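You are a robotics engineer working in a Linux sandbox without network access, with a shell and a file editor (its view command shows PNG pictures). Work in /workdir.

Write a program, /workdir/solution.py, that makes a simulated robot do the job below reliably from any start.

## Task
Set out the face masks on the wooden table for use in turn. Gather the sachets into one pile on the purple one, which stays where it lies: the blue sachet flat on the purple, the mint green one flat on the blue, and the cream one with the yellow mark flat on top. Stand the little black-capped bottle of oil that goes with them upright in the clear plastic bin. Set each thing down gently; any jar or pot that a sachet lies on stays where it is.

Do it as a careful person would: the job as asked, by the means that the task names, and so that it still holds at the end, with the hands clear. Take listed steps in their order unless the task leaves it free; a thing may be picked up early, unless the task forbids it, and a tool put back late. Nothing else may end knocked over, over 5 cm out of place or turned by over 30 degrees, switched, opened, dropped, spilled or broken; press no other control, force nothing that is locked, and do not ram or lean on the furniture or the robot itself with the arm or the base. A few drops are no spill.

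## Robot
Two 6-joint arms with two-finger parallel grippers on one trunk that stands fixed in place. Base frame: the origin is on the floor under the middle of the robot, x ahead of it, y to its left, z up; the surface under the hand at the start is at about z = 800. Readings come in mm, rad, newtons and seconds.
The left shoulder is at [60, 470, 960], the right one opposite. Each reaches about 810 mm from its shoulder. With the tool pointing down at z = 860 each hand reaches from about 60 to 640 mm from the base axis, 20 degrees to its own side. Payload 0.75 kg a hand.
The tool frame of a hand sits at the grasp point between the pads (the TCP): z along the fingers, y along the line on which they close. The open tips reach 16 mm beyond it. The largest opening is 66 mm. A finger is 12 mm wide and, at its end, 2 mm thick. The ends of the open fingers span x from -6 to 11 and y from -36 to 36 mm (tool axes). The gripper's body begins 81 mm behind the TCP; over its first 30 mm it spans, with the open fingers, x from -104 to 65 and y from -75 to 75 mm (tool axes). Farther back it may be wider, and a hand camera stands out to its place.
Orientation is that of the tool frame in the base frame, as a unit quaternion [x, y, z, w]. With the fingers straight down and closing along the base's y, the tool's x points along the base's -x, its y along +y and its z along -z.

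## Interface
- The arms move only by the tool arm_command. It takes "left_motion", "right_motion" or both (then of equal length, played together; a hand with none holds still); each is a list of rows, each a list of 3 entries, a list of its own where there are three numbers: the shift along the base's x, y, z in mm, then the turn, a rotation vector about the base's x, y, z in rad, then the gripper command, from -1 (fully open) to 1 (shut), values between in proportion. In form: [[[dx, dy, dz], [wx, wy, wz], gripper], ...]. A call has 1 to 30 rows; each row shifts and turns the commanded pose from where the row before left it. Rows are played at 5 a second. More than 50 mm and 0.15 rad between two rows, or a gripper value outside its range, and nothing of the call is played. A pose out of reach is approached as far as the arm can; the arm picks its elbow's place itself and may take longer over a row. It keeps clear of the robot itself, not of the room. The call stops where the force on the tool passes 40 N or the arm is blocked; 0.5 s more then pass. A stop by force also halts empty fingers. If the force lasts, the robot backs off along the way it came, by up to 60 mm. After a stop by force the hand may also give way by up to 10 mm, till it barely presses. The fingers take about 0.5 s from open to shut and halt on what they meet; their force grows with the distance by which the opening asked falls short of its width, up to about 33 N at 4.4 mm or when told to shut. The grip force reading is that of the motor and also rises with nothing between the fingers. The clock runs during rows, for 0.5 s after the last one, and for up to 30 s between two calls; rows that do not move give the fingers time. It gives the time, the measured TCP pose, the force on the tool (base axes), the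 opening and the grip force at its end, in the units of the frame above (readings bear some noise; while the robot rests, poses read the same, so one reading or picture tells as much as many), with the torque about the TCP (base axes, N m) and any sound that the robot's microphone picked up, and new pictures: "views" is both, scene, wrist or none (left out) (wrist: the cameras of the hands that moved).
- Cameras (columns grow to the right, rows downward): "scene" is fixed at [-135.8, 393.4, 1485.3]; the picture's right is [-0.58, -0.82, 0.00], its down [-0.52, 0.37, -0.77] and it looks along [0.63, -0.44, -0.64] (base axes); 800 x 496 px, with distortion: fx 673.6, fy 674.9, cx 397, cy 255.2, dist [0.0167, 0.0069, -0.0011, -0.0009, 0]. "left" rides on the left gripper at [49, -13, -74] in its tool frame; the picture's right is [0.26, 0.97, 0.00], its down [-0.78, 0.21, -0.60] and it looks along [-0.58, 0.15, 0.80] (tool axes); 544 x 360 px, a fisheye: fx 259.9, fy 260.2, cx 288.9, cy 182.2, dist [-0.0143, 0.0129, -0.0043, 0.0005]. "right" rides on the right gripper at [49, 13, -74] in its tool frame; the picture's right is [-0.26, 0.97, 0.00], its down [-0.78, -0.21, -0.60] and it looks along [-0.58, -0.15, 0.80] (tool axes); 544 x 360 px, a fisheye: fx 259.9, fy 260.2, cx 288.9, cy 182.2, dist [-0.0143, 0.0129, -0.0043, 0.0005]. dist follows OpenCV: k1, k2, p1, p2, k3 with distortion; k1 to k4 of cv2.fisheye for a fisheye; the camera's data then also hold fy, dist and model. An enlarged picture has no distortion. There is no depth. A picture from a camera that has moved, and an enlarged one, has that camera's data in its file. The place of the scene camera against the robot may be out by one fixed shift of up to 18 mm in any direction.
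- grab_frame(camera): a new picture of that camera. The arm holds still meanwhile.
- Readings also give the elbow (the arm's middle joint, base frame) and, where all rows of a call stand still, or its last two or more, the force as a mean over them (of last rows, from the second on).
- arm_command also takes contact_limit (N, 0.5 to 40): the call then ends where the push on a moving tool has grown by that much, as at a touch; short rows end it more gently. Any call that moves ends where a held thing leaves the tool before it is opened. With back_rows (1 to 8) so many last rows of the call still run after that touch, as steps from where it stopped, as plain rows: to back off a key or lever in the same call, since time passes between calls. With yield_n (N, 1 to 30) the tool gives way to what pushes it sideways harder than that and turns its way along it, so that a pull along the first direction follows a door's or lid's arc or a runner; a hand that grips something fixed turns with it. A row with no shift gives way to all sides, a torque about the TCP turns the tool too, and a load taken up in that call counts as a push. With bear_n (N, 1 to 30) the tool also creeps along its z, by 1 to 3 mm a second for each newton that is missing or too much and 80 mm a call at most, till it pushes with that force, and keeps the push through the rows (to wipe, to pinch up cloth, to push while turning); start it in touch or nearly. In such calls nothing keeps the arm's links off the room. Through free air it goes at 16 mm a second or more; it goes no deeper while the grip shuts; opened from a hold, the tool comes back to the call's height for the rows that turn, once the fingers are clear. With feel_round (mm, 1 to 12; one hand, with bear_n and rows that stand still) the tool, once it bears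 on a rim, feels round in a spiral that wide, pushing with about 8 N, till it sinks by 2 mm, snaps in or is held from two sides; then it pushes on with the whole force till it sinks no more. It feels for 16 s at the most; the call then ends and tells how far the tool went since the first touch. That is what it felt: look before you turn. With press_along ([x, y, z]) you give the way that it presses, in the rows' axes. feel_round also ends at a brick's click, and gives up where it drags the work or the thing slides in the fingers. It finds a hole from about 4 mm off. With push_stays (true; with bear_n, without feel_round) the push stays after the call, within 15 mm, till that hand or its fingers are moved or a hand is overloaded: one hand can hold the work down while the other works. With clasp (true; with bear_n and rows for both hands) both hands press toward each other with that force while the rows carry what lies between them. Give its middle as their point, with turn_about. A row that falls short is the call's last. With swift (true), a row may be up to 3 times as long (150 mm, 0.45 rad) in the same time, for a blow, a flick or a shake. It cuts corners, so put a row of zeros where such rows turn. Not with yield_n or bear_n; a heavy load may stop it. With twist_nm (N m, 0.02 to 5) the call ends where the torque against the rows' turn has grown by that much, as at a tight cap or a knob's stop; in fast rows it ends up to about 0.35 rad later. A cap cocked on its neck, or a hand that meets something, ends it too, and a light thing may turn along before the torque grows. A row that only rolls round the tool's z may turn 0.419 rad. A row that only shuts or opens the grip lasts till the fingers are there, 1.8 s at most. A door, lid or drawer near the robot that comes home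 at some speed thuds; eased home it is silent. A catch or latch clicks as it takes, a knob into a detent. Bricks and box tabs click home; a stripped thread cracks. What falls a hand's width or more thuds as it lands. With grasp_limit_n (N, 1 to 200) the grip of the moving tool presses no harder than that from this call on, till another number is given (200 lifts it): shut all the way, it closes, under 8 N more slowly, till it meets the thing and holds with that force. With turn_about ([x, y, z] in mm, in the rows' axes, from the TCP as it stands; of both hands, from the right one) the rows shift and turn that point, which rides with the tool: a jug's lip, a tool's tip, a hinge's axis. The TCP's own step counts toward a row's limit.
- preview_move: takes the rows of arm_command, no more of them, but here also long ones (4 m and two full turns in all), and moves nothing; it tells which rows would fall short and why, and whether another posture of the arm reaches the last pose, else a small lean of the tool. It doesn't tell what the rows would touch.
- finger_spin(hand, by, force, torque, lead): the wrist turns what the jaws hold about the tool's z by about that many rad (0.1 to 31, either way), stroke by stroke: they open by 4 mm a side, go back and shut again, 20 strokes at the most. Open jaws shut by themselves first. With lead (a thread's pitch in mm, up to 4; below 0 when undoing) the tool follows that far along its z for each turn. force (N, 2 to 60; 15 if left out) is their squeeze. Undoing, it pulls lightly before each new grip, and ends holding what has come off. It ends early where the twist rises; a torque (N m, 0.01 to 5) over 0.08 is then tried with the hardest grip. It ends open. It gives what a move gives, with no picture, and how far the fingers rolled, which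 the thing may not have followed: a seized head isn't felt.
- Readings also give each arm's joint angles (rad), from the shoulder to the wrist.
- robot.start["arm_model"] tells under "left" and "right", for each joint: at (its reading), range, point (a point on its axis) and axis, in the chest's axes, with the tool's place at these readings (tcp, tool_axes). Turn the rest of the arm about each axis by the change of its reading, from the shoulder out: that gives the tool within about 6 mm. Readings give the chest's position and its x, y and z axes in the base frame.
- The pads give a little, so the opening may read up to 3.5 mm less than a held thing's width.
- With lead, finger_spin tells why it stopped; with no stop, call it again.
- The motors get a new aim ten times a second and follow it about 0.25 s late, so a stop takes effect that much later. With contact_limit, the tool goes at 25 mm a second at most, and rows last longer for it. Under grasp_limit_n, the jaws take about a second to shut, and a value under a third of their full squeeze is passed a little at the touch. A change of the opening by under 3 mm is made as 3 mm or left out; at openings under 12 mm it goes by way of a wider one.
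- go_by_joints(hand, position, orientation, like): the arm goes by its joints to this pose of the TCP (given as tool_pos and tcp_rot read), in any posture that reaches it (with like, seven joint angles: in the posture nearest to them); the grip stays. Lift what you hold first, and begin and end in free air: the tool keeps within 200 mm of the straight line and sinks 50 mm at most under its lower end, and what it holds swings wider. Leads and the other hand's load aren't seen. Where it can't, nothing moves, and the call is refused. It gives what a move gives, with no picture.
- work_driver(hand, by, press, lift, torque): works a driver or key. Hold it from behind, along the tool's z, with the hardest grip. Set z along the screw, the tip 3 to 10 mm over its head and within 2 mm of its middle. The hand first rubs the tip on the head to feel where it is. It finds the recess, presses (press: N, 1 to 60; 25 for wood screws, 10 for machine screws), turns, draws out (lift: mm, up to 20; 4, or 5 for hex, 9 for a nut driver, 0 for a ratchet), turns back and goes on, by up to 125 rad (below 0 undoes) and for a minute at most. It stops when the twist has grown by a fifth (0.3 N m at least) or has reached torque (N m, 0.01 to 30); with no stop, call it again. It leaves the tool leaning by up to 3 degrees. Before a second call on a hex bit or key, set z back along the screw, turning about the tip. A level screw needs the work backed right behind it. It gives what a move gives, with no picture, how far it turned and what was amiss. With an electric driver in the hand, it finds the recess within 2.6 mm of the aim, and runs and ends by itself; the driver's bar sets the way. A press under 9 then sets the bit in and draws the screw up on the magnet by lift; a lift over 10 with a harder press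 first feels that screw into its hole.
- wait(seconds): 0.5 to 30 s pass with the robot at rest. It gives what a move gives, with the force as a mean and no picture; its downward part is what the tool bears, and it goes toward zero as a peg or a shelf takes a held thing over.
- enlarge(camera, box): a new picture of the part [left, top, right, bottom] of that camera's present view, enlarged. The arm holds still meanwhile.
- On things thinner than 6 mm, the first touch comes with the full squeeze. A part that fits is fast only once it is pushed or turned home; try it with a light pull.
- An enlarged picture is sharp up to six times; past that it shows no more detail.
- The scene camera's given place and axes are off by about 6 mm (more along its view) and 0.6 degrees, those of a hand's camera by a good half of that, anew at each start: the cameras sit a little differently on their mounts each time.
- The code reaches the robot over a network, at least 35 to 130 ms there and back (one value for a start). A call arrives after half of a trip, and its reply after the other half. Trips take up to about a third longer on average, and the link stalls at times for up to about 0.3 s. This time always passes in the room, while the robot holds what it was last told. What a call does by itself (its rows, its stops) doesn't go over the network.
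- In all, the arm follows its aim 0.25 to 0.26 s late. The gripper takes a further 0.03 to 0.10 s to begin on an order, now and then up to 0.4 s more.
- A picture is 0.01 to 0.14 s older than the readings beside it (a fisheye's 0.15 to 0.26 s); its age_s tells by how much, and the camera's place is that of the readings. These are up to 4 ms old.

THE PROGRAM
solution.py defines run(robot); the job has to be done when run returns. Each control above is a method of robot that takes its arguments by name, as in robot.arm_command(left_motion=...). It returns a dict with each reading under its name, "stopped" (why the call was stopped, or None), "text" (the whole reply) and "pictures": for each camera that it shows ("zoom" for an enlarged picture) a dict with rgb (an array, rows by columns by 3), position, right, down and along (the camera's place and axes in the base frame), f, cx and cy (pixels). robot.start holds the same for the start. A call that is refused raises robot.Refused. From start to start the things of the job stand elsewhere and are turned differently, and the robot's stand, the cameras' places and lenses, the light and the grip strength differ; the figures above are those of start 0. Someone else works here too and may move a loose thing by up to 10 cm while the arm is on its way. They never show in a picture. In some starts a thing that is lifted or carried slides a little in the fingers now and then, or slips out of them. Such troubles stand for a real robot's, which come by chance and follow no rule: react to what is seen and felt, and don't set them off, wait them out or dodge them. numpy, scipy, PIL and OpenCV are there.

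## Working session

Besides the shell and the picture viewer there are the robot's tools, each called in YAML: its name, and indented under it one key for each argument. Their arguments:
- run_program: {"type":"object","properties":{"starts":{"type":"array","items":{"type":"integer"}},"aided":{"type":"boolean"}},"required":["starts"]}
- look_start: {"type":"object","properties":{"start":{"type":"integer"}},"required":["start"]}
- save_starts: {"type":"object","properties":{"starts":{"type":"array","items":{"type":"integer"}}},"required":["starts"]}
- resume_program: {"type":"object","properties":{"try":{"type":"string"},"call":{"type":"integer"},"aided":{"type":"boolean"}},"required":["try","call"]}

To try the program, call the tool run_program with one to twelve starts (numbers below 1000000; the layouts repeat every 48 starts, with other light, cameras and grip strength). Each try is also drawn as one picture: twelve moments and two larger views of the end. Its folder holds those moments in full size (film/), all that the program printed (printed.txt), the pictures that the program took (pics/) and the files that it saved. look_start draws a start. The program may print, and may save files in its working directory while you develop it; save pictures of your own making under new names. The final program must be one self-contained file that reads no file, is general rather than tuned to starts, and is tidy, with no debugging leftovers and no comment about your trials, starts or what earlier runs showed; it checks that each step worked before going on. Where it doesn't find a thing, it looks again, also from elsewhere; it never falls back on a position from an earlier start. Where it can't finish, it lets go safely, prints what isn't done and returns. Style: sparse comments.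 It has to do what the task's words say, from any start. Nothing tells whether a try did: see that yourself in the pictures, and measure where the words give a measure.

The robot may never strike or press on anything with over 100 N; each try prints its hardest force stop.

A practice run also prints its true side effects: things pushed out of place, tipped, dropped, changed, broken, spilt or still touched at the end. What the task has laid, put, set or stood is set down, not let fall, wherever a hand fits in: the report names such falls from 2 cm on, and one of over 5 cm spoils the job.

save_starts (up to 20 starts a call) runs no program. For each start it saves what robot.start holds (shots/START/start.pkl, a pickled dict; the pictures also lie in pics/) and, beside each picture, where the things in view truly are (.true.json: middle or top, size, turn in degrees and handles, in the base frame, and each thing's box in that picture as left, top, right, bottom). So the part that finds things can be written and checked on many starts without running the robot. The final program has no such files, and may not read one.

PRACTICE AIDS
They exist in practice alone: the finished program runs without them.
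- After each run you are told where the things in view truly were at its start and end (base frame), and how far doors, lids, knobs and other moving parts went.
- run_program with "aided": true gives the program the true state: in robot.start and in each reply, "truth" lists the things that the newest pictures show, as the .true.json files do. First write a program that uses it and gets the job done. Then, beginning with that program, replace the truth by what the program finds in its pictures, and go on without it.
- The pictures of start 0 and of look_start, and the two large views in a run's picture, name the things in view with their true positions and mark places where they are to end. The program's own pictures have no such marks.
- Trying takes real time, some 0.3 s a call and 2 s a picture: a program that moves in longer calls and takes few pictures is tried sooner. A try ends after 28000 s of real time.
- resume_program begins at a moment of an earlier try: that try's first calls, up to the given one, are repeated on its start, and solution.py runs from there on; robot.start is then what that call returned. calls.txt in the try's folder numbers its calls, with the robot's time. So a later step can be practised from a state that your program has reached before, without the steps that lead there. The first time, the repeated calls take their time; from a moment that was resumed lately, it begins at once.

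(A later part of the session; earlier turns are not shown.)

```bash
cd /workdir && sed -n 561,1100p solution.py
```

```text
    def copy(self):
        twin = World()
        twin.mean, twin.spread = self.mean.copy(), self.spread.copy()
        twin.known, twin.table = set(self.known), self.table
        return twin

    def doubt(self, name):
        return np.sqrt(self.spread.diagonal()[SLOTS[name]])

    @property
    def sachets(self):
        return {name: self[name] for name in ORDER if name in self.known}

    def aim(self, shot):
        shot.slack = np.zeros(6)
        shot.calibrate(self[shot.side])
        span = np.clip(3 * self.doubt(shot.side)[3:6].max(), .025, .14)
        shot.slack = shot.align(self.sachets, span)
        shot.calibrate(self[shot.side])

    def update(self, shot, names, reaches=(16, 10, 5, 3)):
        """Fits the estimate to the outlines of the named things; tells for each which outline points fit."""
        if not names:
            return {}
        expected = np.r_[self.mean, np.zeros(6)]
        used = np.concatenate([np.r_[SLOTS[name]] for name in (shot.side, *names)] + [np.arange(48, 54)])
        firmness = np.diag(np.r_[np.zeros(48), SLACK_DOUBT ** -2])
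        firmness[:48, :48] = np.linalg.inv(self.spread)

        def misses(trial):
            self.mean, shot.slack = trial[:48], trial[48:]
            shot.calibrate(self[shot.side])
            return [((shot.pixels(placed(self[name], EDGE[found])) - pixels) * normals).sum(1)
                    for name, (found, pixels, normals) in edges.items()]

        values = np.r_[self.mean, shot.slack]
        for reach in reaches:
            edges = {name: shot.sachet_edges(name, self.sachets, reach) for name in names}
            for _ in range(3):
                miss = np.concatenate(misses(values))
                slope = np.zeros((54, len(miss)))
                slope[used] = [(np.concatenate(misses(values + step)) - miss) / 1e-5
                               for step in np.eye(54)[used] * 1e-5]
                weighted = slope / (1 + (5 * miss / reach) ** 2)
                curvature = firmness + weighted @ slope.T
                values = values - np.linalg.solve(curvature, weighted @ miss + firmness @ (values - expected))
            left_over = misses(values)
        self.spread = np.linalg.inv(curvature)[:48, :48]
        return {name: edges[name][0][np.abs(miss) < 1.2] for name, miss in zip(names, left_over)}


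# ---------------------------------------------------------------- searching the table

CELL = 2.5
PLAN = np.stack(np.meshgrid(np.arange(120, 900, CELL), np.arange(-560, 680, CELL), 0., indexing='ij'), -1)[:, :, 0]


def rim_distance(points, half, radius):
    """How far points lie outside a rounded rectangle."""
    corner = np.abs(points[..., :2]) - half[:2] + radius
    return norm(np.maximum(corner, 0)) + np.minimum(corner.max(-1), 0) - radius


def from_above(shot, evidence, height, sachets):
    """What a picture holds for each cell of a level plane; nothing where that is hidden."""
    points = PLAN + height * UP
    return sample(evidence * shot.clear, shot.pixels(points)) * ~shot.covered(points, sachets)


def tabletop(shots, sachets):
    """For each cell, 1 if it mostly shows wood or lies behind a sachet."""
    points, votes = PLAN + TABLE * UP, -.1
    for shot in shots:
        pixels = shot.pixels(points)
        table = np.maximum(sample(shot.wood(), pixels), shot.covered(points, sachets))
        votes += sample(shot.clear, pixels) * (table - .45)
    return (cv2.blur(votes, (31, 31)) > 0).astype(np.float32)


def against_table(shot, evidence, height, world):
    """As from above, but only where the table is the background, for the floor is cluttered with dark things."""
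    behind = shot.eye + (PLAN - shot.eye) * (TABLE - shot.eye[2]) / (height - shot.eye[2])
    cells = (behind - PLAN[0, 0])[..., 1::-1] / CELL
    return from_above(shot, evidence, height, world.sachets) * sample(world.table, cells)


def around(place, reach):
    return norm(PLAN[..., :2] - place[:2]) < reach


def best_match(layers, yaws, allowed=True):
    """The score, x, y and yaw at which (map, template as a function of local points) pairs match best."""
    best, reach = (-np.inf,), np.arange(-52, 53) * CELL
    window = np.stack(np.meshgrid(reach, reach, 0., indexing='ij'), -1)[:, :, 0]
    for yaw in yaws:
        scores = sum(cv2.filter2D(values, -1, template(window @ about(2, yaw)).astype(np.float32),
                                  borderType=cv2.BORDER_CONSTANT) for values, template in layers)
        cell = np.unravel_index(np.argmax(np.where(allowed, scores, -np.inf)), scores.shape)
        best = max(best, (scores[cell], *PLAN[cell][:2], yaw))
    return best


def band(half, radius, inner, outer, ahead=0.):
    """A template for the mean between two distances from a shape's rim."""
    def template(points):
        distance = rim_distance(points - [ahead, 0, 0], half, radius)
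        within = (distance > inner) & (distance < outer)
        return within / within.sum()
    return template


def drawn(half, radius):
    def template(points):
        line = np.maximum(1 - np.abs(rim_distance(points, half, radius)) / 3, 0)
        return line / line.sum()
    return template


def search_sachet(shot, name, heights, others):
    """The best score and place for each height, best first."""
    found, inside, outside = [], shot.printed(name) - .3, .3 - shot.member(name)
    for height in heights:
        layers = [(from_above(shot, inside, height, others), band(SACHET, 8, -99, -1)),
                  (from_above(shot, outside, height, others), band(SACHET, 8, 3, 17))]
        score, x, y, yaw = best_match(layers, np.arange(0, 180, 12) * DEG)
        found.append((score, np.array([x, y, height, yaw])))
    return sorted(found, key=lambda item: -item[0])


def search_standing(shots, world, allowed=True):
    """Both ends of the bottle's black cap are matched, so that a slanted view doesn't shift it."""
    values = np.mean([against_table(shot, shot.black() - .3, TABLE + BOTTLE_HEIGHT - depth, world)
                      for shot in shots for depth in (1, CAP_HEIGHT - 2)], 0)
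    cap = np.full(2, CAP_RADIUS), CAP_RADIUS
    score, x, y, _ = best_match([(values, band(*cap, -99, -1)), (-values, band(*cap, 3, 14))], [0], allowed)
    return score, np.array([x, y, TABLE, 0])


def search_lying(shots, world, allowed):
    """The place of a bottle on its side is that of its foot, turned towards its cap."""
    layers, height = [], TABLE + BOTTLE_RADIUS
    for evidence, half, ahead in ((Shot.black, [CAP_HEIGHT / 2, CAP_RADIUS], BOTTLE_HEIGHT - CAP_HEIGHT / 2),
                                  (Shot.glass, [24, BOTTLE_RADIUS], 26)):
        values = .46 * np.mean([against_table(shot, evidence(shot) - .3, height, world) for shot in shots], 0)
        layers += [(values, band(np.array(half), 3, -99, -1, ahead)), (-values, band(np.array(half), 3, 3, 12, ahead))]
    score, x, y, yaw = best_match(layers, np.arange(0, 360, 8) * DEG, allowed)
    return score, np.array([x, y, height, yaw])


def search_bin(shots, sachets, allowed=True):
    lines = [(shot, shot.lines(sachets)) for shot in shots]
    layers = [(np.mean([from_above(*pair, TABLE + height, sachets) for pair in lines], 0), drawn(half, 16))
              for height, half in ((2 * BIN[2] - 3, BIN - 1), (BIN_FLOOR, BIN - 10))]
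    rough = best_match(layers, np.arange(0, 180, 3) * DEG, allowed)[3]
    score, x, y, yaw = best_match(layers, rough + np.arange(-2, 3) * DEG, allowed)
    return score, np.array([x, y, TABLE + BIN[2], yaw])


def bare_table(shots, sachets, width):
    """Points on the table round which a whole square shows nothing but wood."""
    wood = np.max([from_above(shot, shot.wood(), TABLE, sachets) for shot in shots], 0)
    return PLAN[::6, ::6][cv2.blur(wood, (int(width / CELL),) * 2)[::6, ::6] > .97] + TABLE * UP


# ---------------------------------------------------------------- planning

Solid = namedtuple('Solid', 'place half radius hollow', defaults=(False,))
PLATFORM = Solid(np.array([-120., 0., 783., 0.]), np.array([300., 620., 50.]), 0.)


def box_skin(*spans, pitch=13.):
    axes = [np.linspace(a, b, int(abs(b - a) / pitch) + 2) for a, b in spans]
    grid = np.stack(np.meshgrid(*axes, indexing='ij'), -1)
    inner = np.zeros(grid.shape[:3], bool)
    inner[1:-1, 1:-1, 1:-1] = True
    return grid[~inner]


def body_skin(side):
    wrist = [[42 * np.cos(a), 42 * np.sin(a), z] for a in np.arange(16) * np.pi / 8 for z in range(-240, -140, 16)]
    return np.concatenate([box_skin((-23, 19), (-75, 75), (-99, -74)),
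                           box_skin((-113, -42), (-22, 22), (-137, -90)),
                           box_skin((-42, 10), (-26, 26), (-137, -99)),
                           box_skin((19, 63), -OUTWARD[side] * np.array([4, 29]), (-98, -74)), wrist])


def finger_skin():
    tip = np.array([[x, y, TIP] for x in (-6, 0, 6) for y in (0, 2)])
    root = np.array([[x, y, -48] for x in (-28, 0, 26) for y in (6, 26)])
    return np.concatenate([*np.linspace(tip, root, 7), root - 13 * UP, root - 26 * UP])


BODY = {side: body_skin(side) for side in SHOULDER}
FINGER = finger_skin()


def cylinder(centre, radius, height):
    return Solid(np.r_[centre[:2], TABLE + height / 2, 0.], np.array([radius, radius, height / 2]), radius)


def stand_under(place):
    return cylinder(place, STAND_RADIUS, place[2] - SACHET[2] - TABLE)


def slab(place):
    """A sachet, thickened downwards so that nothing planned slips through it."""
    return Solid(place - [0, 0, 10, 0], SACHET + 10 * UP, 8.)


def clearance(points, solids):
    points = points.reshape(-1, 3)
    points = points[points[:, 2] < TABLE + 150]
    least = 50.
    for solid in solids:
        local = np.abs((points - solid.place[:3]) @ about(2, solid.place[3]))
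        local = local[(local < solid.half + least).all(1)]
        if len(local):
            sideways = rim_distance(local, solid.half, solid.radius)
            if solid.hollow:
                sideways = np.abs(sideways + 3) - 3
            gaps = np.stack([sideways, local[:, 2] - solid.half[2]], 1)
            least = min(least, (norm(np.maximum(gaps, 0)) + np.minimum(gaps.max(1), 0)).min())
    return least


def squeeze(margin, least, ample, give=0.):
    """The cost of a margin: nothing when ample, 10 at the least, then steeply more for as far as things give."""
    if margin < least - give:
        return np.inf
    return 10 * (max(ample - margin, 0) / (ample - least)) ** 2 + max(least - margin, 0)


def room_cost(side, joints, openings, solids, ample=22):
    elbow, wrist, axes = links(side, joints)
    tcp = wrist + HAND * axes[..., 2]
    finger = FINGER + np.multiply.outer(openings / 2, [0, 1, 0])[:, None]
    fingers = np.concatenate([finger, finger * [1, -1, 1]], 1) @ np.swapaxes(axes, 1, 2) + tcp[:, None]
    body = BODY[side] @ np.swapaxes(axes, 1, 2) + tcp[:, None]
    forearm = np.linspace(wrist, elbow, 8) - 40 * UP
    cost = squeeze(body[..., 2].min() - TABLE, 6, 16)
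    if np.isfinite(cost):
        cost += max(squeeze(clearance(part, solids), 4, ample, give)
                    for part, give in ((body, 0), (forearm, 0), (fingers, 7)))
    return cost


def way_cost(hold, way, solids):
    way = refine(way, 20, .15)
    joints, span = inverse(hold.side, *poses(hold, way))
    if len(way) > 1 and np.abs(np.diff(joints, axis=0)).max() > 1.1:
        return np.inf
    cost = (squeeze(600 - span.max(), 0, 25) + squeeze(joints[:, 4].min(), .2, .45)
            + squeeze(min((joints - LOW).min(), (HIGH - joints).min()), .08, .25))
    return cost + room_cost(hold.side, joints, way[:, 5], solids) if np.isfinite(cost) else cost


def cheapest(options, count=1):
    """The best of (prior cost, function giving further cost and result), working out as few as possible."""
    found = []
    for prior, work_out in sorted(options, key=lambda option: option[0]):
        if len(found) >= count and prior >= found[count - 1][0]:
            break
        cost, result = work_out()
        if np.isfinite(cost):
            found = sorted(found + [(prior + cost, result)], key=lambda item: item[0])
    return found[:count]


def bearing(side, point):
    return np.arctan2(point[1] - SHOULDER[side][1], point[0] - SHOULDER[side][0])


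def within_reach(hold, point, span=575.):
    """The waypoint, drawn level towards the shoulder if the arm would be stretched there."""
    tcp, axes = poses(hold, point)
    wrist = tcp - HAND * axes[:, 2] - SHOULDER[hold.side]
    excess = norm(wrist[:2]) - np.sqrt(max(span ** 2 - wrist[2] ** 2, 0))
    return shifted(point, -max(excess, 0) * level(np.arctan2(wrist[1], wrist[0])))


def carry(hold, start, end, solids):
    """The cheaper way round from one raised waypoint to another: its cost and the whole turns added to the heading."""
    near = start[3] + wrap(end[3] - start[3])
    ways = []
    for heading in (near, near - 2 * np.pi * np.sign(near - start[3])):
        way = refine([start, np.r_[end[:3], heading, end[4:]]], 60, .4)
        way = np.array([start] + [within_reach(hold, point) for point in way[1:]])
        ways.append((way_cost(hold, way, solids) + .5 * abs(heading - start[3]), way))
    return min(ways, key=lambda item: item[0])


Grasp = namedtuple('Grasp', 'hold angle pitch hang draw')
Lay = namedtuple('Lay', 'turn pitch hang slide offset')
SHEET = np.stack(np.meshgrid(np.linspace(-79, 79, 14), np.linspace(-57.5, 57.5, 11), 0.), -1).reshape(-1, 3)
BITE, SLIP = 33., 3.


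def spans(angle):
    """On a line through a sachet's middle, how far the rim and the pinch lie behind, and the foremost point ahead."""
    shares = np.abs(level(angle)[:2]) + 1e-9
    rim = min(*SACHET[:2] / shares, 95)
    return rim, rim - BITE, (SACHET[:2] - 4) @ shares + 4


def draw_needed(angle, place, stand):
    """How far a sachet has to be drawn off its stand for a finger to fit under it by the whole bite."""
    draw = STAND_RADIUS + 2.5 - spans(angle)[1] - (stand - place)[:3] @ level(place[3] + angle)
    return draw if draw > 2 else 0.


def carry_height(grasp):
    return TABLE + 125 + sum(spans(grasp.angle)[1:])


def pinch_way(grasp, place, back):
    """Waypoints that put one finger under a sachet's rim, up to `back` from its middle, and raise the rim."""
    heading, rim = place[3] + grasp.angle, spans(grasp.angle)[0]
    ahead = level(heading)
    across = ahead * np.sin(grasp.pitch) + UP * np.cos(grasp.pitch)

    def lower_tip(forward, rise, opening):
        tip = place[:3] + ahead * (forward - back) + UP * rise
        return waypoint(tip + across * opening / 2, heading, grasp.pitch, opening)

    inside = lower_tip(0, -8 - (rim - back) * np.tan(grasp.pitch - 5 * DEG) - .15 * (rim - SACHET[1]), 46)
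    return np.array([shifted(inside, -ahead * (rim - back + 12)), inside, lower_tip(-1.5, 2, 26), lower_tip(1, 16, 14)])


def grasp_way(grasp, place):
    """Waypoints from above to the first pinch (0 to 5), and on up till the sachet hangs."""
    heading, (_, back, front) = place[3] + grasp.angle, spans(grasp.angle)
    ahead, entry = level(heading), pinch_way(grasp, place, back + grasp.draw)
    pinch = place[:3] - ahead * (back + grasp.draw)
    rise = .7 * (back + grasp.draw + STAND_RADIUS)
    tipped = waypoint(pinch + UP * rise + ahead * 14, heading, grasp.pitch + 16 * DEG, PINCH)
    hanging = waypoint(pinch + UP * (back + front + 36) + ahead * 20, heading, grasp.hang, PINCH)
    high = shifted(hanging, UP * max(carry_height(grasp) - hanging[2], 0))
    above = within_reach(grasp.hold, shifted(entry[0], UP * 130 - ahead * 25))
    return np.array([above, shifted(entry[0], UP * 60 - ahead * 8), *entry, tipped,
                     within_reach(grasp.hold, hanging), within_reach(grasp.hold, high)])


def draw_way(grasp, place):
    """Waypoints that draw the pinched sachet back (0, 1), let it down (to 4) and take it more deeply."""
    back, draw = spans(grasp.angle)[1], -grasp.draw * level(place[3] + grasp.angle)
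    first, second = pinch_way(grasp, place, back + grasp.draw), pinch_way(grasp, place + np.r_[draw, 0], back)
    held = opened(first[3], PINCH)
    return np.array([held, shifted(held, 1.3 * draw - 6 * UP), shifted(first[2], 1.2 * draw),
                     shifted(second[1], draw), *second[1:]])


def droop(pitch):
    return np.interp(pitch / DEG, (30, 40, 70, 85), (48, 55, 80, 90)) * DEG


def glide(grasp, lay, pile):
    """How far the first sachet, let go steeply by a long side, glides on over the smooth purple one."""
    return np.interp(lay.pitch / DEG, (47, 57), (4, 18)) * np.sin(grasp.angle) ** 4 * (pile[2] < TABLE + 2 * SACHET[2])


def lay_way(grasp, lay, pile):
    """Waypoints that land the hanging sachet's far edge on the pile and swing it down flat, and its slope at each."""
    heading, (_, back, front) = pile[3] + lay.turn, spans(grasp.angle)
    ahead, steepest = level(heading), droop(lay.hang)
    far, free = pile[:3] + lay.offset + ahead * (front - glide(grasp, lay, pile)) + UP * 7, back + front + SLIP

    def at(slope, short, length=free):
        pitch = np.interp(slope, (30 * DEG, steepest), (lay.pitch, lay.hang))
        tip = far - ahead * (short + length * np.cos(slope)) + UP * length * np.sin(slope)
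        return waypoint(tip, heading, pitch, PINCH)

    slopes = np.r_[np.linspace(steepest, 30 * DEG, 4), np.linspace(30 * DEG, np.arcsin(25 / free), 4)[1:]]
    shorts = lay.slide * np.array([1, 1, 1, 1, .3, 0, 0]) + np.array([1, 1, 1, 1, 2, 3, 4]) * lay.pitch * 1.5
    near = within_reach(grasp.hold, at(steepest, shorts[0], free + 55), 590)
    high = within_reach(grasp.hold, shifted(near, UP * (carry_height(grasp) - near[2])))
    return np.array([high, near, *map(at, slopes, shorts)]), np.r_[steepest, steepest, slopes]


def release_way(hold, last):
    ahead, pitch = level(last[3]), last[4]
    loose = opened(shifted(last, 12 * (ahead * np.sin(pitch) + UP * np.cos(pitch))), 24)
    drawn = shifted(loose, -ahead * (BITE + 4) - 12 * UP)
    return np.array([last, loose, drawn, shifted(drawn, UP * 70 - ahead * 15),
                     within_reach(hold, shifted(drawn, UP * 150 - ahead * 20))])


def sheet_points(grasp, way, slopes):
    grid = SHEET @ about(2, grasp.angle) + [spans(grasp.angle)[1], 0, 0]
    rows = refine(np.c_[way[:, :4], slopes], 15, .15)
    return grid @ np.swapaxes(about(2, rows[:, 3]) @ about(1, rows[:, 4]), 1, 2) + rows[:, None, :3]


def leeway(side, pile, solids):
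    """Small shifts of a lay, away from what hems the pile in or towards the arm, and their costs."""
    angles = np.arange(16) * np.pi / 8
    ring = np.r_[pile[:2], TABLE + 50] + [42 * level(angle) for angle in angles]
    away = angles[np.argmax([clearance(ring + 20 * level(angle), solids) for angle in angles])]
    shifts = [*product((0, 12, 20, 26, 32), [away]), (20, away - .8), (20, away + .8), (-13, bearing(side, pile))]
    return [(length * level(angle), length ** 2 / 42) for length, angle in shifts]


def lay_options(grasp, pile, solids):
    def arc(lay):
        way, slopes = lay_way(grasp, lay, pile)
        cost = way_cost(grasp.hold, way[2:3], solids)
        if np.isfinite(cost):
            # A corner that catches on the way down turns the sachet in the fingers, so that part needs more room.
            cost = max(squeeze(clearance(sheet_points(grasp, way[part], slopes[part]), solids), least, 18, least + 7)
                       for part, least in ((np.s_[:3], 6), (np.s_[2:], 0)))
        if np.isfinite(cost):
            cost += way_cost(grasp.hold, np.r_[way, release_way(grasp.hold, way[-1])[1:]], solids)
        return cost, lay

    def work_out(lay):
        found = []
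        if np.isfinite(way_cost(grasp.hold, release_way(grasp.hold, lay_way(grasp, lay, pile)[0][-1])[:3], solids)):
            found = cheapest([(slide / 4.5 + 1.5 * (hang < 60 * DEG),
                               partial(arc, lay._replace(hang=hang, slide=slide)))
                              for hang, slide in product({68 * DEG, lay.pitch + DEG}, (0, 20, 45))])
        return found[0] if found else (np.inf, None)

    options, side = [], grasp.hold.side
    for aside, (pitch, strain), (offset, shift_cost) in product(
            range(-100, 101, 10), ((38, 0), (47, .5), (57, 2), (67, 7)), leeway(side, pile, solids)):
        lay = Lay(bearing(side, pile) + aside * DEG - pile[3], pitch * DEG, pitch * DEG, 0, offset)
        askew = abs(wrap(lay.turn - grasp.angle, np.pi)) / DEG
        options.append((.12 * min(askew, 50) + strain + shift_cost, partial(work_out, lay)))
    return options


def plan_lay(grasp, pile, solids):
    found = cheapest(lay_options(grasp, pile, solids))
    if not found:
        raise Trouble('there is no way to lay the sachet on the pile')
    return found[0][1]


def plan_sachet(place, stand, pile, around_place, around_pile, failed):
    def grasps(hold, angle):
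        def work_out(grasp):
            way = np.r_[grasp_way(grasp, place)[:6], draw_way(grasp, place), grasp_way(grasp, place)[6:]]
            return way_cost(hold, way, around_place) + squeeze(BITE - grasp.draw, 11, 17), grasp

        return [(abs(pitch - 20) / 4 + (70 - hang) / 12,
                 partial(work_out, Grasp(hold, turned, pitch * DEG, hang * DEG, draw_needed(turned, place, stand))))
                for turned, pitch, hang in product((angle, angle + np.pi), (16, 20, 24, 29, 34), (70, 55, 42))]

    def work_out(hold, angle):
        best = np.inf, None
        takes = cheapest(grasps(hold, angle), 4)
        lays = cheapest(lay_options(takes[0][1], pile, around_pile), 4) if takes else []
        for (take_cost, grasp), (lay_cost, lay) in product(takes, lays):
            if take_cost + lay_cost < best[0]:
                cost = carry(hold, grasp_way(grasp, place)[-1], lay_way(grasp, lay, pile)[0][0], around_pile)[0]
                best = min(best, (take_cost + lay_cost + cost, (grasp, lay)), key=lambda item: item[0])
        return best

    angles = {90: 0, 78: 2, 102: 2, 66: 4, 114: 4, 0: 4, 14: 6, 166: 6, 36: 7, 144: 7}
    options = []
    for side, camera, (angle, prior) in product(SHOULDER, (1, -1), angles.items()):
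        hold, angle = Hold(side, -camera * OUTWARD[side] * np.pi / 2), angle * DEG
        repeats = sum(old.hold == hold and abs(wrap(old.angle - angle, np.pi)) < 5 * DEG for old in failed)
        options.append((prior + (camera < 0) + 6 * repeats, partial(work_out, hold, angle)))
    found = cheapest(options)
    if not found:
        raise Trouble('there is no way to take the sachet to the pile')
    return found[0][1]


Reach = namedtuple('Reach', 'hold heading pitch offset')
ON_THE_SPOT = np.zeros((1, 3))
IN_THE_BIN = np.array([[x, y, 0.] for x in (0, -25, 25, -50, 50) for y in (0, -25, 25)])


def lying(bottle):
    return bottle[2] > TABLE + BOTTLE_RADIUS / 2


def bottle_way(reach, place, slanted=False):
    """Waypoints down, or along the fingers, to where they are round a bottle at an offset from a place."""
    height = 28 + 12 * np.cos(reach.pitch)
    heading, pitch, offset, opening = reach.heading, reach.pitch, reach.offset + height * UP, WIDE
    if lying(place):
        offset, opening = np.array([height, 0, 2 + 6 * np.cos(pitch)]), 46
        heading, pitch = place[3] + reach.hold.roll % np.pi, pitch + 90 * DEG
    along = level(heading) * np.cos(pitch) - UP * np.sin(pitch)
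    grip = waypoint(placed(place, offset) + TIP * along, heading, pitch, opening)
    near, far = (-85 * along, 30 * UP - 140 * along) if slanted else (90 * UP, 160 * UP)
    return np.array([within_reach(reach.hold, shifted(grip, far)), shifted(grip, near), grip])


def reach_options(hold, pitch, place, offsets, solids, slanted):
    def work_out(reach):
        return way_cost(hold, np.r_[bottle_way(reach, place, slanted), bottle_way(reach, place)[1::-1]], solids), reach

    ahead = bearing(hold.side, place)
    return [(abs(aside) / 25 + norm(offset) / 8, partial(work_out, Reach(hold, ahead + aside * DEG, pitch, offset)))
            for aside, offset in product([0] if lying(place) else range(-90, 91, 15), offsets)]


def plan_put(take, goal, offsets, solids):
    found = cheapest(reach_options(take.hold, take.pitch, goal, offsets, solids, False))
    if not found:
        raise Trouble('there is no way to set the bottle down')
    return found[0][1]


def plan_bottle(foot, goal, offsets, solids, failed=()):
    """The cost of taking the bottle to a goal, and how to reach for it."""
    def work_out(hold, pitch):
        takes = cheapest(reach_options(hold, pitch, foot, ON_THE_SPOT, solids, True))
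        puts = cheapest(reach_options(hold, pitch, goal, offsets, solids, False)) if takes else []
        if not puts:
            return np.inf, None
        (take_cost, take), (put_cost, put) = takes[0], puts[0]
        cost = carry(hold, bottle_way(take, foot)[0], bottle_way(put, goal)[0], solids)[0]
        repeats = sum(old.hold == hold and old.pitch == pitch for old in failed)
        return take_cost + put_cost + cost + 6 * repeats, take

    rolls, pitches = (0, np.pi), (85, 72, 60, 50, 40)
    if lying(goal):
        rolls, pitches = (0, np.pi, np.pi / 2, -np.pi / 2), (0, -18, 18)
    elif lying(foot):
        pitches = (60, 50, 40) if offsets is IN_THE_BIN else (60, 50, 40, 32, 25)
    found = cheapest([(1.5 * rank + abs(roll), partial(work_out, Hold(side, roll), pitch * DEG))
                      for side, roll, (rank, pitch) in product(SHOULDER, rolls, enumerate(pitches))])
    return found[0] if found else (np.inf, None)


def plan_relay(foot, goal, spots, solids, failed):
    """The cost, a reach and a free place at which to leave the bottle: for the other hand, or, if fallen, turned."""
    def work_out(stop, onward, offsets):
        cost, reach = plan_bottle(foot, stop, ON_THE_SPOT, solids, failed)
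        if np.isfinite(cost):
            cost += plan_bottle(stop, onward, offsets, solids)[0]
        return cost, (reach, stop)

    room = np.array([clearance(spot + [[0, 0, 5], [0, 0, 45]], solids) for spot in spots])
    spots, room = spots[room > 38], room[room > 38]
```

```bash
cd /workdir && sed -n 1101,1600p solution.py
```

```text
    stretch = np.maximum(*(norm(spots - shoulder) for shoulder in SHOULDER.values()))
    options = []
    for rank, spot in enumerate(spots[np.argsort(stretch - 4 * room)[:40:4]]):
        options.append((5 * rank, partial(work_out, np.r_[spot, 0], goal, IN_THE_BIN)))
        for yaw in np.array([180, 135, 225, 90, 270]) * DEG if lying(foot) else ():
            stop = np.r_[spot + BOTTLE_RADIUS * UP - BOTTLE_HEIGHT / 2 * level(yaw), yaw]
            options.append((5 * rank + 40, partial(work_out, stop, np.r_[spot, 0], ON_THE_SPOT)))
    found = cheapest(options)
    return (found[0][0], *found[0][1]) if found else (np.inf, None, None)


def viewpoints(side, target, distance):
    """The cost, side and joint angles of postures in which a hand's camera has the target in clear view."""
    hold, found = Hold(side, 0), []
    for pitch, aside, farther in product((88, 76, 64, 52), (0, 35, -35), (0, 50, 100)):
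        point = waypoint(np.zeros(3), bearing(side, target) + aside * DEG, pitch * DEG, 66)
        axes = poses(hold, point)[1]
        sight = axes @ [-.22, 0, .975]
        point[:3] = target - sight * (distance + farther) - axes @ [49, -13 * OUTWARD[side], -74 - TIP]
        if point[2] > TABLE + 150:
            cost = way_cost(hold, point[None], ()) + (88 - pitch) / 6 + abs(aside) / 12 + farther / 20
            found.append((cost, side, inverse(side, *poses(hold, point))[0]))
    return [view for view in found if np.isfinite(view[0])]


# ---------------------------------------------------------------- the job

OVERVIEW = ((400, 220), (570, 170), (420, -10), (380, -150), (510, -170))
WIDER = ((300, 80), (640, 20), (330, 340), (560, 350), (330, -280), (720, 200), (450, 480), (470, -320))
TRIES, KEPT_SHOTS = 6, 12
RAISED = TABLE + 30


class Job:
    def __init__(self, robot):
        self.world, self.shots = World(), deque(maxlen=KEPT_SHOTS)
        self.hints, self.sightings = {}, {name: [] for name in ORDER}
        self.stands, self.piled = {}, ['purple']
        self.arms = {side: Arm(robot, side) for side in SHOULDER}
        self.out, self.load, self.stop, self.failed = set(SHOULDER), None, None, []
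        self.bottling = self.bin_checked = False
        self.failures = Trouble, robot.Refused

    def solids(self, without=None):
        world = self.world
        solids = [PLATFORM] + [stand for name, stand in self.stands.items() if name != without]
        for name, place in world.sachets.items():
            if name != without and (name not in self.piled or without == 'bottle'):
                solids += [slab(place), stand_under(place)]
        if 'bottle' in world.known and without != 'bottle':
            solids.append(cylinder(world['bottle'], BOTTLE_RADIUS, BOTTLE_HEIGHT))
        if 'bin' in world.known:
            solids.append(Solid(world['bin'], BIN, 16., without == 'bottle'))
        return solids

    def park(self, side):
        rest = waypoint([290, 540 * OUTWARD[side], 1090], 15 * DEG * OUTWARD[side], 80 * DEG, 66)
        self.arms[side].swing(inverse(side, *poses(Hold(side, 0), rest))[0], 66, self.solids())
        self.out.discard(side)

    def use(self, side):
        for other in self.out - {side}:
            self.park(other)
        self.out.add(side)
        return self.arms[side]

    def begin(self, hold, point):
        """Brings an empty hand to the raised first point of a way."""
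        arm = self.use(hold.side)
        arm.swing(arm.solve(hold, point[None])[0], point[5], self.solids())
        return arm

    def convey(self, point):
        """Brings the laden hand to a raised point."""
        hold = self.load.hold
        arm = self.arms[hold.side]
        arm.slack[:] = 0
        if not arm.anchored:
            arm.anchor()
        arm.go(hold, carry(hold, arm.point(hold), opened(point, arm.opening), self.solids())[1], 20)
        if self.bottle_lost():
            raise Trouble('the bottle has left the fingers')
        return arm

    def bottle_lost(self):
        arm = self.arms[self.load.hold.side] if isinstance(self.load, Reach) else None
        return bool(arm) and arm.read('finger_force') < 2 and arm.read('width') < CLASP + 1

    # ---- looking

    def identify(self, shot, name):
        """Looks for a sachet all over a picture. A part of its outline leaves its height in doubt till seen again."""
        layer, slack = self.piled.index(name) if name in self.piled else 0, shot.slack
        heights = TABLE + SACHET[2] + np.array([2 * SACHET[2] * layer, *STAND_HEIGHTS * (name != 'purple')])
        for score, place in search_sachet(shot, name, heights, self.world.sachets):
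            low = name in self.piled and place[2] < RAISED
            doubt = [30, 30, .5 if low else 20, .4]
            if score < .25:
                return
            self.hints[name] = max(self.hints.get(name, (0,)), (score, *place[:3]))
            trial = self.world.copy()
            trial.put(name, place, doubt)
            fitting = trial.update(shot, list(trial.sachets))[name]
            found, sides, sure = trial[name], by_side(np.isin(np.arange(len(EDGE)), fitting)) > .25, False
            if score > .45 and abs(found[2] - place[2]) < 10 and len(fitting) >= 45 and sides.sum() >= 3:
                again = any(norm((eye - shot.eye)[:2]) > 100 and norm((old - found)[:3]) < 10
                            for eye, old in self.sightings[name])
                sure = again or (low or sides.all()) and shot.spill(name, trial.sachets) < .52
                self.sightings[name].append((shot.eye, found))
            shot.slack = slack
            shot.calibrate(self.world[shot.side])
            if sure:
                self.world.put(name, found, doubt)
                return

    def forget(self, name):
        self.hints[name], self.sightings[name] = (.3, *self.world[name][:3]), []
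        self.world.known.discard(name)

    def misses(self, shot, name, sachets, fitting, least):
        """Whether a picture shows a sachet not to be at its place, which a held one might merely hide."""
        poor = fitting < least * max(shot.open_edge(name, sachets), 36)
        if self.load:
            return poor and shot.share(shot.wood(), name, sachets) > .15
        return poor or shot.tint(name, sachets) < .35

    def look(self, arm, watch=None, least=.4, seek=()):
        """Takes a picture into the estimate. A watched sachet may have shifted, and is forgotten if it has gone."""
        shot = arm.shoot()
        shot.calibrate(self.world[arm.side])
        if isinstance(self.load, Grasp):
            point = arm.point(self.load.hold)
            blank(shot.clear, shot.pixels(sheet_points(self.load, point[None], droop(point[4:5]))), 12)
        self.world.aim(shot)
        for name in seek:
            if name not in self.world.known:
                self.identify(shot, name)
        worlds = [self.world.copy()]
        if watch:
            worlds.append(self.world.copy())
            worlds[1].put(watch, self.world[watch], [15, 15, 3, .2])
        fits, first = [], shot.slack
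        for world in worlds:
            shot.slack = first
            shot.calibrate(world[arm.side])
            fits.append((len(world.update(shot, list(world.sachets)).get(watch, ())), shot.slack))
        moved = fits[-1][0] > 1.15 * fits[0][0] + 6
        world, (fitting, shot.slack) = worlds[moved], fits[moved]
        shot.calibrate(world[arm.side])
        if watch and self.misses(shot, watch, world.sachets, fitting, least):
            self.forget(watch)
            return False
        self.world, arm.offsets, arm.slack = world, world[arm.side][:6], shot.slack[:3].copy()
        self.shots.append(shot)
        return True

    def view(self, target, distance=340., choice=0, **options):
        """Looks at a point with the handiest camera, or with the laden hand's from somewhere above."""
        if self.load:
            hold, spot = self.load.hold, target[:2] + 60 * level(2.4 * choice)[:2]
            here, ahead = self.arms[hold.side].point(hold), bearing(hold.side, spot)
            points = [np.r_[spot - 40 * level(heading)[:2], here[2], heading, here[4:]]
                      for heading in ahead + np.arange(-2, 3) * .7]
            cost, way = min((carry(hold, here, point, self.solids()) for point in points), key=lambda way: way[0])
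            if np.isfinite(cost):
                self.look(self.convey(way[-1]), **options)
            return
        views = [(cost + 3 * (side not in self.out), side, joints)
                 for side in SHOULDER for cost, side, joints in viewpoints(side, np.array(target, float), distance)]
        if views:
            _, side, joints = sorted(views, key=lambda view: view[0])[choice % len(views)]
            arm = self.use(side)
            arm.swing(joints - arm.offsets, 66, self.solids())
            self.look(arm, **options)

    def calibrated(self, shots):
        for shot in shots:
            shot.calibrate(self.world[shot.side])
        return shots

    def recent(self, count):
        return self.calibrated(list(self.shots)[-count:])

    def find_sachet(self, name):
        spots = iter(OVERVIEW + WIDER)
        for attempt in range(18):
            if name in self.world.known:
                return self.world[name]
            hint = self.hints.pop(name, None)
            if hint and attempt % 4 < 3:
                self.view(hint[1:], 380, 3 * (attempt % 4) + attempt // 4, seek=[name])
            else:
                self.view([*next(spots, OVERVIEW[0]), TABLE + 30], 400, seek=[name])
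        raise Trouble(f'the {name} sachet is not to be seen')

    def check_sachet(self, name):
        if name in self.world.known:
            self.view(self.world[name][:3], 300, watch=name)
        return self.find_sachet(name)

    def spot_bottle(self, guess, least):
        """Tells whether the newest picture has the bottle about at a place, and notes where."""
        search = search_lying if lying(guess) else search_standing
        score, place = search(self.recent(1), self.world, around(guess, 16))
        if score > least:
            # The flatter the line of sight to the cap, the less it tells about the distance.
            sight = place[:3] + UP * BOTTLE_HEIGHT * (not lying(place)) - self.shots[-1].eye
            ahead, doubt = level(np.arctan2(sight[1], sight[0])), max(1 - 2 * (sight[2] / norm(sight)) ** 2, 0)
            place[:3] -= ahead * doubt * ((place - guess)[:3] @ ahead)
            self.world.put_beside('bottle', place)
        else:
            self.world.known.discard('bottle')
        return score > least

    def guess_bottle(self, count, allowed):
        finds = [search(self.recent(count), self.world, allowed) for search in (search_standing, search_lying)]
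        return max(finds, key=lambda find: find[0])

    def find_bottle(self):
        """Looks at the bottle's place, then round about; it takes several views to tell standing from fallen."""
        guess, untried = self.world['bottle'], self.world.table > 0
        near = [guess[:2]] * 2 + [guess[:2] + 60 * level(2.1 * step)[:2] for step in range(3)]
        for attempt, spot in enumerate([*near, *OVERVIEW, *WIDER[:4]]):
            if 'bottle' not in self.world.known:
                self.view([*spot, TABLE + 50], 400, attempt)
                score, guess = self.guess_bottle(1, untried)
                if score < .5:
                    continue
                untried &= ~around(guess, 30)
                for step in range(3):
                    self.view([*(guess[:3] + 60 * level(2.1 * step))[:2], TABLE + 50], 380, step)
                score, guess = self.guess_bottle(3, around(guess, 120))
                if score < .4:
                    continue
            self.view([*guess[:2], TABLE + 70], 300, attempt)
            if self.spot_bottle(guess, .58):
                return self.world['bottle']
        raise Trouble('the bottle is not to be seen')

    def find_bin(self):
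        """Looks at the bin from three places at a time till it shows twice in the same place."""
        for attempt in range(4):
            for step, offset in enumerate(([0, 0, 0], [45, 45, 0], [0, -60, 0])):
                self.view(self.world['bin'][:3] + offset, 300, 2 * attempt + step)
            last = self.world['bin']
            place = search_bin(self.recent(3), self.world.sachets, around(last, 140))[1]
            self.world.put_beside('bin', place)
            if norm((place - last)[:2]) < 14 and abs(wrap(place[3] - last[3], np.pi)) < 8 * DEG:
                return
        raise Trouble('the bin is not to be made out')

    def survey(self):
        self.use('left')
        for spot in OVERVIEW:
            self.view([*spot, TABLE + 30], 400, seek=ORDER)
        overview = self.recent(len(OVERVIEW))
        for name in ORDER:
            with suppress(Trouble):
                self.find_sachet(name)
        shots = self.calibrated(overview + [shot for shot in self.shots if shot not in overview])
        self.world.table = tabletop(shots, self.world.sachets)
        self.world.put_beside('bottle', search_standing(shots, self.world)[1])
        self.world.put_beside('bin', search_bin(shots, self.world.sachets, self.world.table > 0)[1])

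    # ---- the sachets

    def pile(self):
        """Where the pile takes the next sachet: between the middles of its lowest and its uppermost one."""
        first, last = self.world[self.piled[0]], self.world[self.piled[-1]]
        return np.r_[(first[:2] + last[:2]) / 2, TABLE + SACHET[2] * (2 * len(self.piled) - 1), first[3]]

    def pick(self, name, grasp):
        def way():
            return grasp_way(grasp, self.world[name])

        arm, hold = self.begin(grasp.hold, way()[0]), grasp.hold
        for step, least in enumerate((.4, .25)):
            if not self.look(arm, name, least):
                raise Trouble(f'the {name} sachet is not where it was')
            arm.go(hold, way()[step:step + 2], exact=step > 0)
        self.look(arm)
        place = self.world[name]
        take, draw = grasp_way(grasp, place), draw_way(grasp, place)
        self.stands.setdefault(name, stand_under(place))
        self.forget(name)
        arm.go(hold, take[2:4], 8, exact=True)
        arm.go(hold, take[3:6], 4)
        if grasp.draw:
            arm.pinch()
            arm.go(hold, draw[:2], 4)
            arm.go(hold, draw[1:5], 4, exact=True)
            arm.go(hold, draw[4:], 4)
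        arm.pinch()
        self.load = grasp
        arm.go(hold, opened(take[5:], PINCH))
        self.look(arm)
        if self.shots[-1].tint(name, {name: place}) > .65:
            self.load = None
            raise Trouble(f'the {name} sachet has stayed on its stand')

    def withdraw(self, last):
        """Opens the fingers and draws them out from under the laid sachet."""
        hold, self.load = self.load.hold, None
        arm, away = self.arms[hold.side], release_way(hold, last)
        arm.go(hold, away[:2], 6)
        arm.go(hold, away[1:3], 5)
        arm.go(hold, away[2:], 15)

    def lay(self, name, lay, least):
        def way():
            return lay_way(grasp, lay, self.pile())[0]

        def look():
            seen, change = self.look(arm, self.piled[-1], least), self.pile() - planned
            if not seen or norm(change[:2]) > 12 or abs(change[3]) > 6 * DEG:
                raise Trouble('the pile is not where it was')

        grasp, planned = self.load, self.pile()
        arm = self.convey(way()[0])
        look()
        arm.go(grasp.hold, way()[:2])
        look()
        down = way()[1:]
        arm.go(grasp.hold, down, 8, exact=True)
        laid = self.pile() + np.r_[lay.offset + 2 * SACHET[2] * UP, lay.turn - grasp.angle]
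        self.world.put(name, laid, [12, 12, 1, .15])
        self.piled.append(name)
        self.withdraw(down[-1])

    def fetch(self, name):
        place, solids = self.world[name], self.solids(name)
        stand = self.stands.get(name, stand_under(place))
        grasp, lay = plan_sachet(place, stand.place, self.pile(), solids, solids + [stand], self.failed)
        self.failed.append(grasp)
        self.pick(name, grasp)
        self.lay(name, lay, .45)

    def stack(self, name):
        if name not in self.piled:
            self.find_sachet(self.piled[-1])
            if self.load:
                self.lay(name, plan_lay(self.load, self.pile(), self.solids()), 0)
            elif self.find_sachet(name)[2] > RAISED:
                self.fetch(name)
            else:
                self.piled.append(name)
        place = self.check_sachet(name)
        if place[2] > RAISED:
            self.piled.pop()
            raise Trouble(f'the {name} sachet is still on its stand')
        if not lies_within(place, self.world[self.piled[-2]], SACHET):
            raise Trouble(f'the {name} sachet lies off the pile')

    # ---- the bottle

    def bin_floor(self):
        return self.world['bin'] + [0, 0, BIN_FLOOR - BIN[2], 0]

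    def take_bottle(self, reach):
        arm, hold = self.begin(reach.hold, bottle_way(reach, self.world['bottle'], True)[0]), reach.hold
        for step in range(2):
            self.look(arm)
            if not self.spot_bottle(self.world['bottle'], .38):
                raise Trouble('the bottle is not where it was')
            arm.go(hold, bottle_way(reach, self.world['bottle'], True)[step:step + 2], 8, exact=True)
        arm.grip(2 * BOTTLE_RADIUS + 6)
        arm.grip(CLASP)
        arm.pause()
        if arm.read('finger_force') < 4 or not CLASP + 1 < arm.read('width') < CLASP + 4.5:
            self.world.known.discard('bottle')
            raise Trouble('the fingers are not well round the bottle')
        self.load = reach
        arm.go(hold, opened(bottle_way(reach, self.world['bottle'])[::-1], CLASP), 10)

    def put_bottle(self, stop):
        """Sets the bottle down at a stop, or without one in the bin; by touch, as it may have slid in the fingers."""
        goal, offsets = (self.bin_floor(), IN_THE_BIN) if stop is None else (stop, ON_THE_SPOT)
        hold, reach = self.load.hold, plan_put(self.load, goal, offsets, self.solids('bottle'))
        way = opened(bottle_way(reach, goal), CLASP)
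        arm = self.convey(way[0])
        self.look(arm)
        if stop is None and not self.bin_checked:
            self.bin_checked = True
            if norm((search_bin(self.recent(1), self.world.sachets, around(goal, 140))[1] - goal)[:2]) > 16:
                self.find_bin()
                return self.put_bottle(stop)
        arm.go(hold, way[:2], 8)
        if arm.lower(hold, way[2]) > 58 or self.bottle_lost():
            raise Trouble('the bottle found no footing')
        self.world.put_beside('bottle', np.r_[placed(goal, reach.offset), goal[3]])
        self.load = None
        arm.release()

    def stand_bottle(self):
        self.bottling, self.bin_checked = True, False
        self.find_bin()
        if self.load:
            self.put_bottle(self.stop)
        for leg in range(5):
            foot, goal, solids = self.find_bottle(), self.bin_floor(), self.solids('bottle')
            if not lying(foot) and lies_within(foot, goal, BIN - BOTTLE_RADIUS):
                return
            ways = [(*plan_bottle(foot, goal, IN_THE_BIN, solids, self.failed), None)]
            if ways[0][0] > 22 + 12 * leg:
                spots = bare_table(self.recent(KEPT_SHOTS), self.world.sachets, 78)
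                ways.append(plan_relay(foot, goal, spots, solids, self.failed))
            _, reach, self.stop = min(ways, key=lambda way: way[0])
            if reach is None:
                raise Trouble('there is no way to take the bottle to the bin')
            self.failed.append(reach)
            self.take_bottle(reach)
            self.failed.pop()
            self.put_bottle(self.stop)
        raise Trouble('the bottle has not come to stand in the bin')

    # ---- setbacks

    def back_off(self):
        if self.bottle_lost():
            self.world.put_beside('bottle', np.r_[self.arms[self.load.hold.side].true_pose()[0][:2], TABLE, 0])
            self.world.known.discard('bottle')
            self.load = None
        for side in self.out:
            arm = self.arms[side]
            tcp, axes = arm.true_pose()
            height = carry_height(self.load) if isinstance(self.load, Grasp) else TABLE + 190
            if tcp[2] < height - 20:
                with suppress(*self.failures):
                    if not self.load and self.bottling:
                        arm.grip(WIDE, 6)
                    elif not self.load:
                        arm.grip(max(arm.opening, 14))
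                        arm.shift(-70 * axes[:, 2], 6)
                    arm.shift((height + 15 - arm.true_pose()[0][2]) * UP, 10)

    def lay_aside(self):
        """Lays the held sachet where the pile last lay, or else on the bare table."""
        grasp, solids = self.load, self.solids()
        here = self.arms[grasp.hold.side].point(grasp.hold)
        spots = bare_table(self.recent(KEPT_SHOTS), self.world.sachets, 150)
        spots = spots[np.argsort(norm(spots - here[:3]))[:160:8]]
        for place in [self.pile(), *(np.r_[spot + SACHET[2] * UP, 0] for spot in spots)]:
            with suppress(Trouble):
                way = lay_way(grasp, plan_lay(grasp, place, solids), place)[0]
                self.convey(way[0]).go(grasp.hold, way, 8)
                return self.withdraw(way[-1])

    def let_go(self):
        """Sets down what is held at a safe place, or else on the spot."""
        load, hold = self.load, self.load.hold
        arm = self.arms[hold.side]
        with suppress(*self.failures):
            if isinstance(load, Grasp):
                self.lay_aside()
            else:
                self.put_bottle(self.world['bottle'])
        if self.load:
            self.load = None
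            with suppress(*self.failures):
                here, height = arm.point(hold), sum(spans(load.angle)[1:]) if isinstance(load, Grasp) else 15
                arm.lower(hold, shifted(here, (TABLE + height - here[2]) * UP))
            with suppress(*self.failures):
                arm.release()

    def attempt(self, step, *arguments):
        """Tries a step a few times, and tells whether it was done."""
        self.failed = []
        for _ in range(TRIES):
            try:
                step(*arguments)
                return True
            except self.failures as trouble:
                print('Setback:', trouble)
                self.back_off()
        if self.load:
            self.let_go()
        return False

    def do(self):
        """Returns what is left undone."""
        undone, ready = [], self.attempt(self.survey)
        for name in ORDER[1:]:
            if undone or not (ready and self.attempt(self.stack, name)):
                undone.append(f'the {name} sachet is not on the pile')
        if not (ready and self.attempt(self.stand_bottle)):
            undone.append('the bottle does not stand in the bin')
        for side in list(self.out):
            self.attempt(self.park, side)
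        return undone


def run(robot):
    undone = Job(robot).do()
    if undone:
        print('Not done:', '; '.join(undone))
    else:
        print('Done: the sachets are piled and the bottle stands in the bin.')
```

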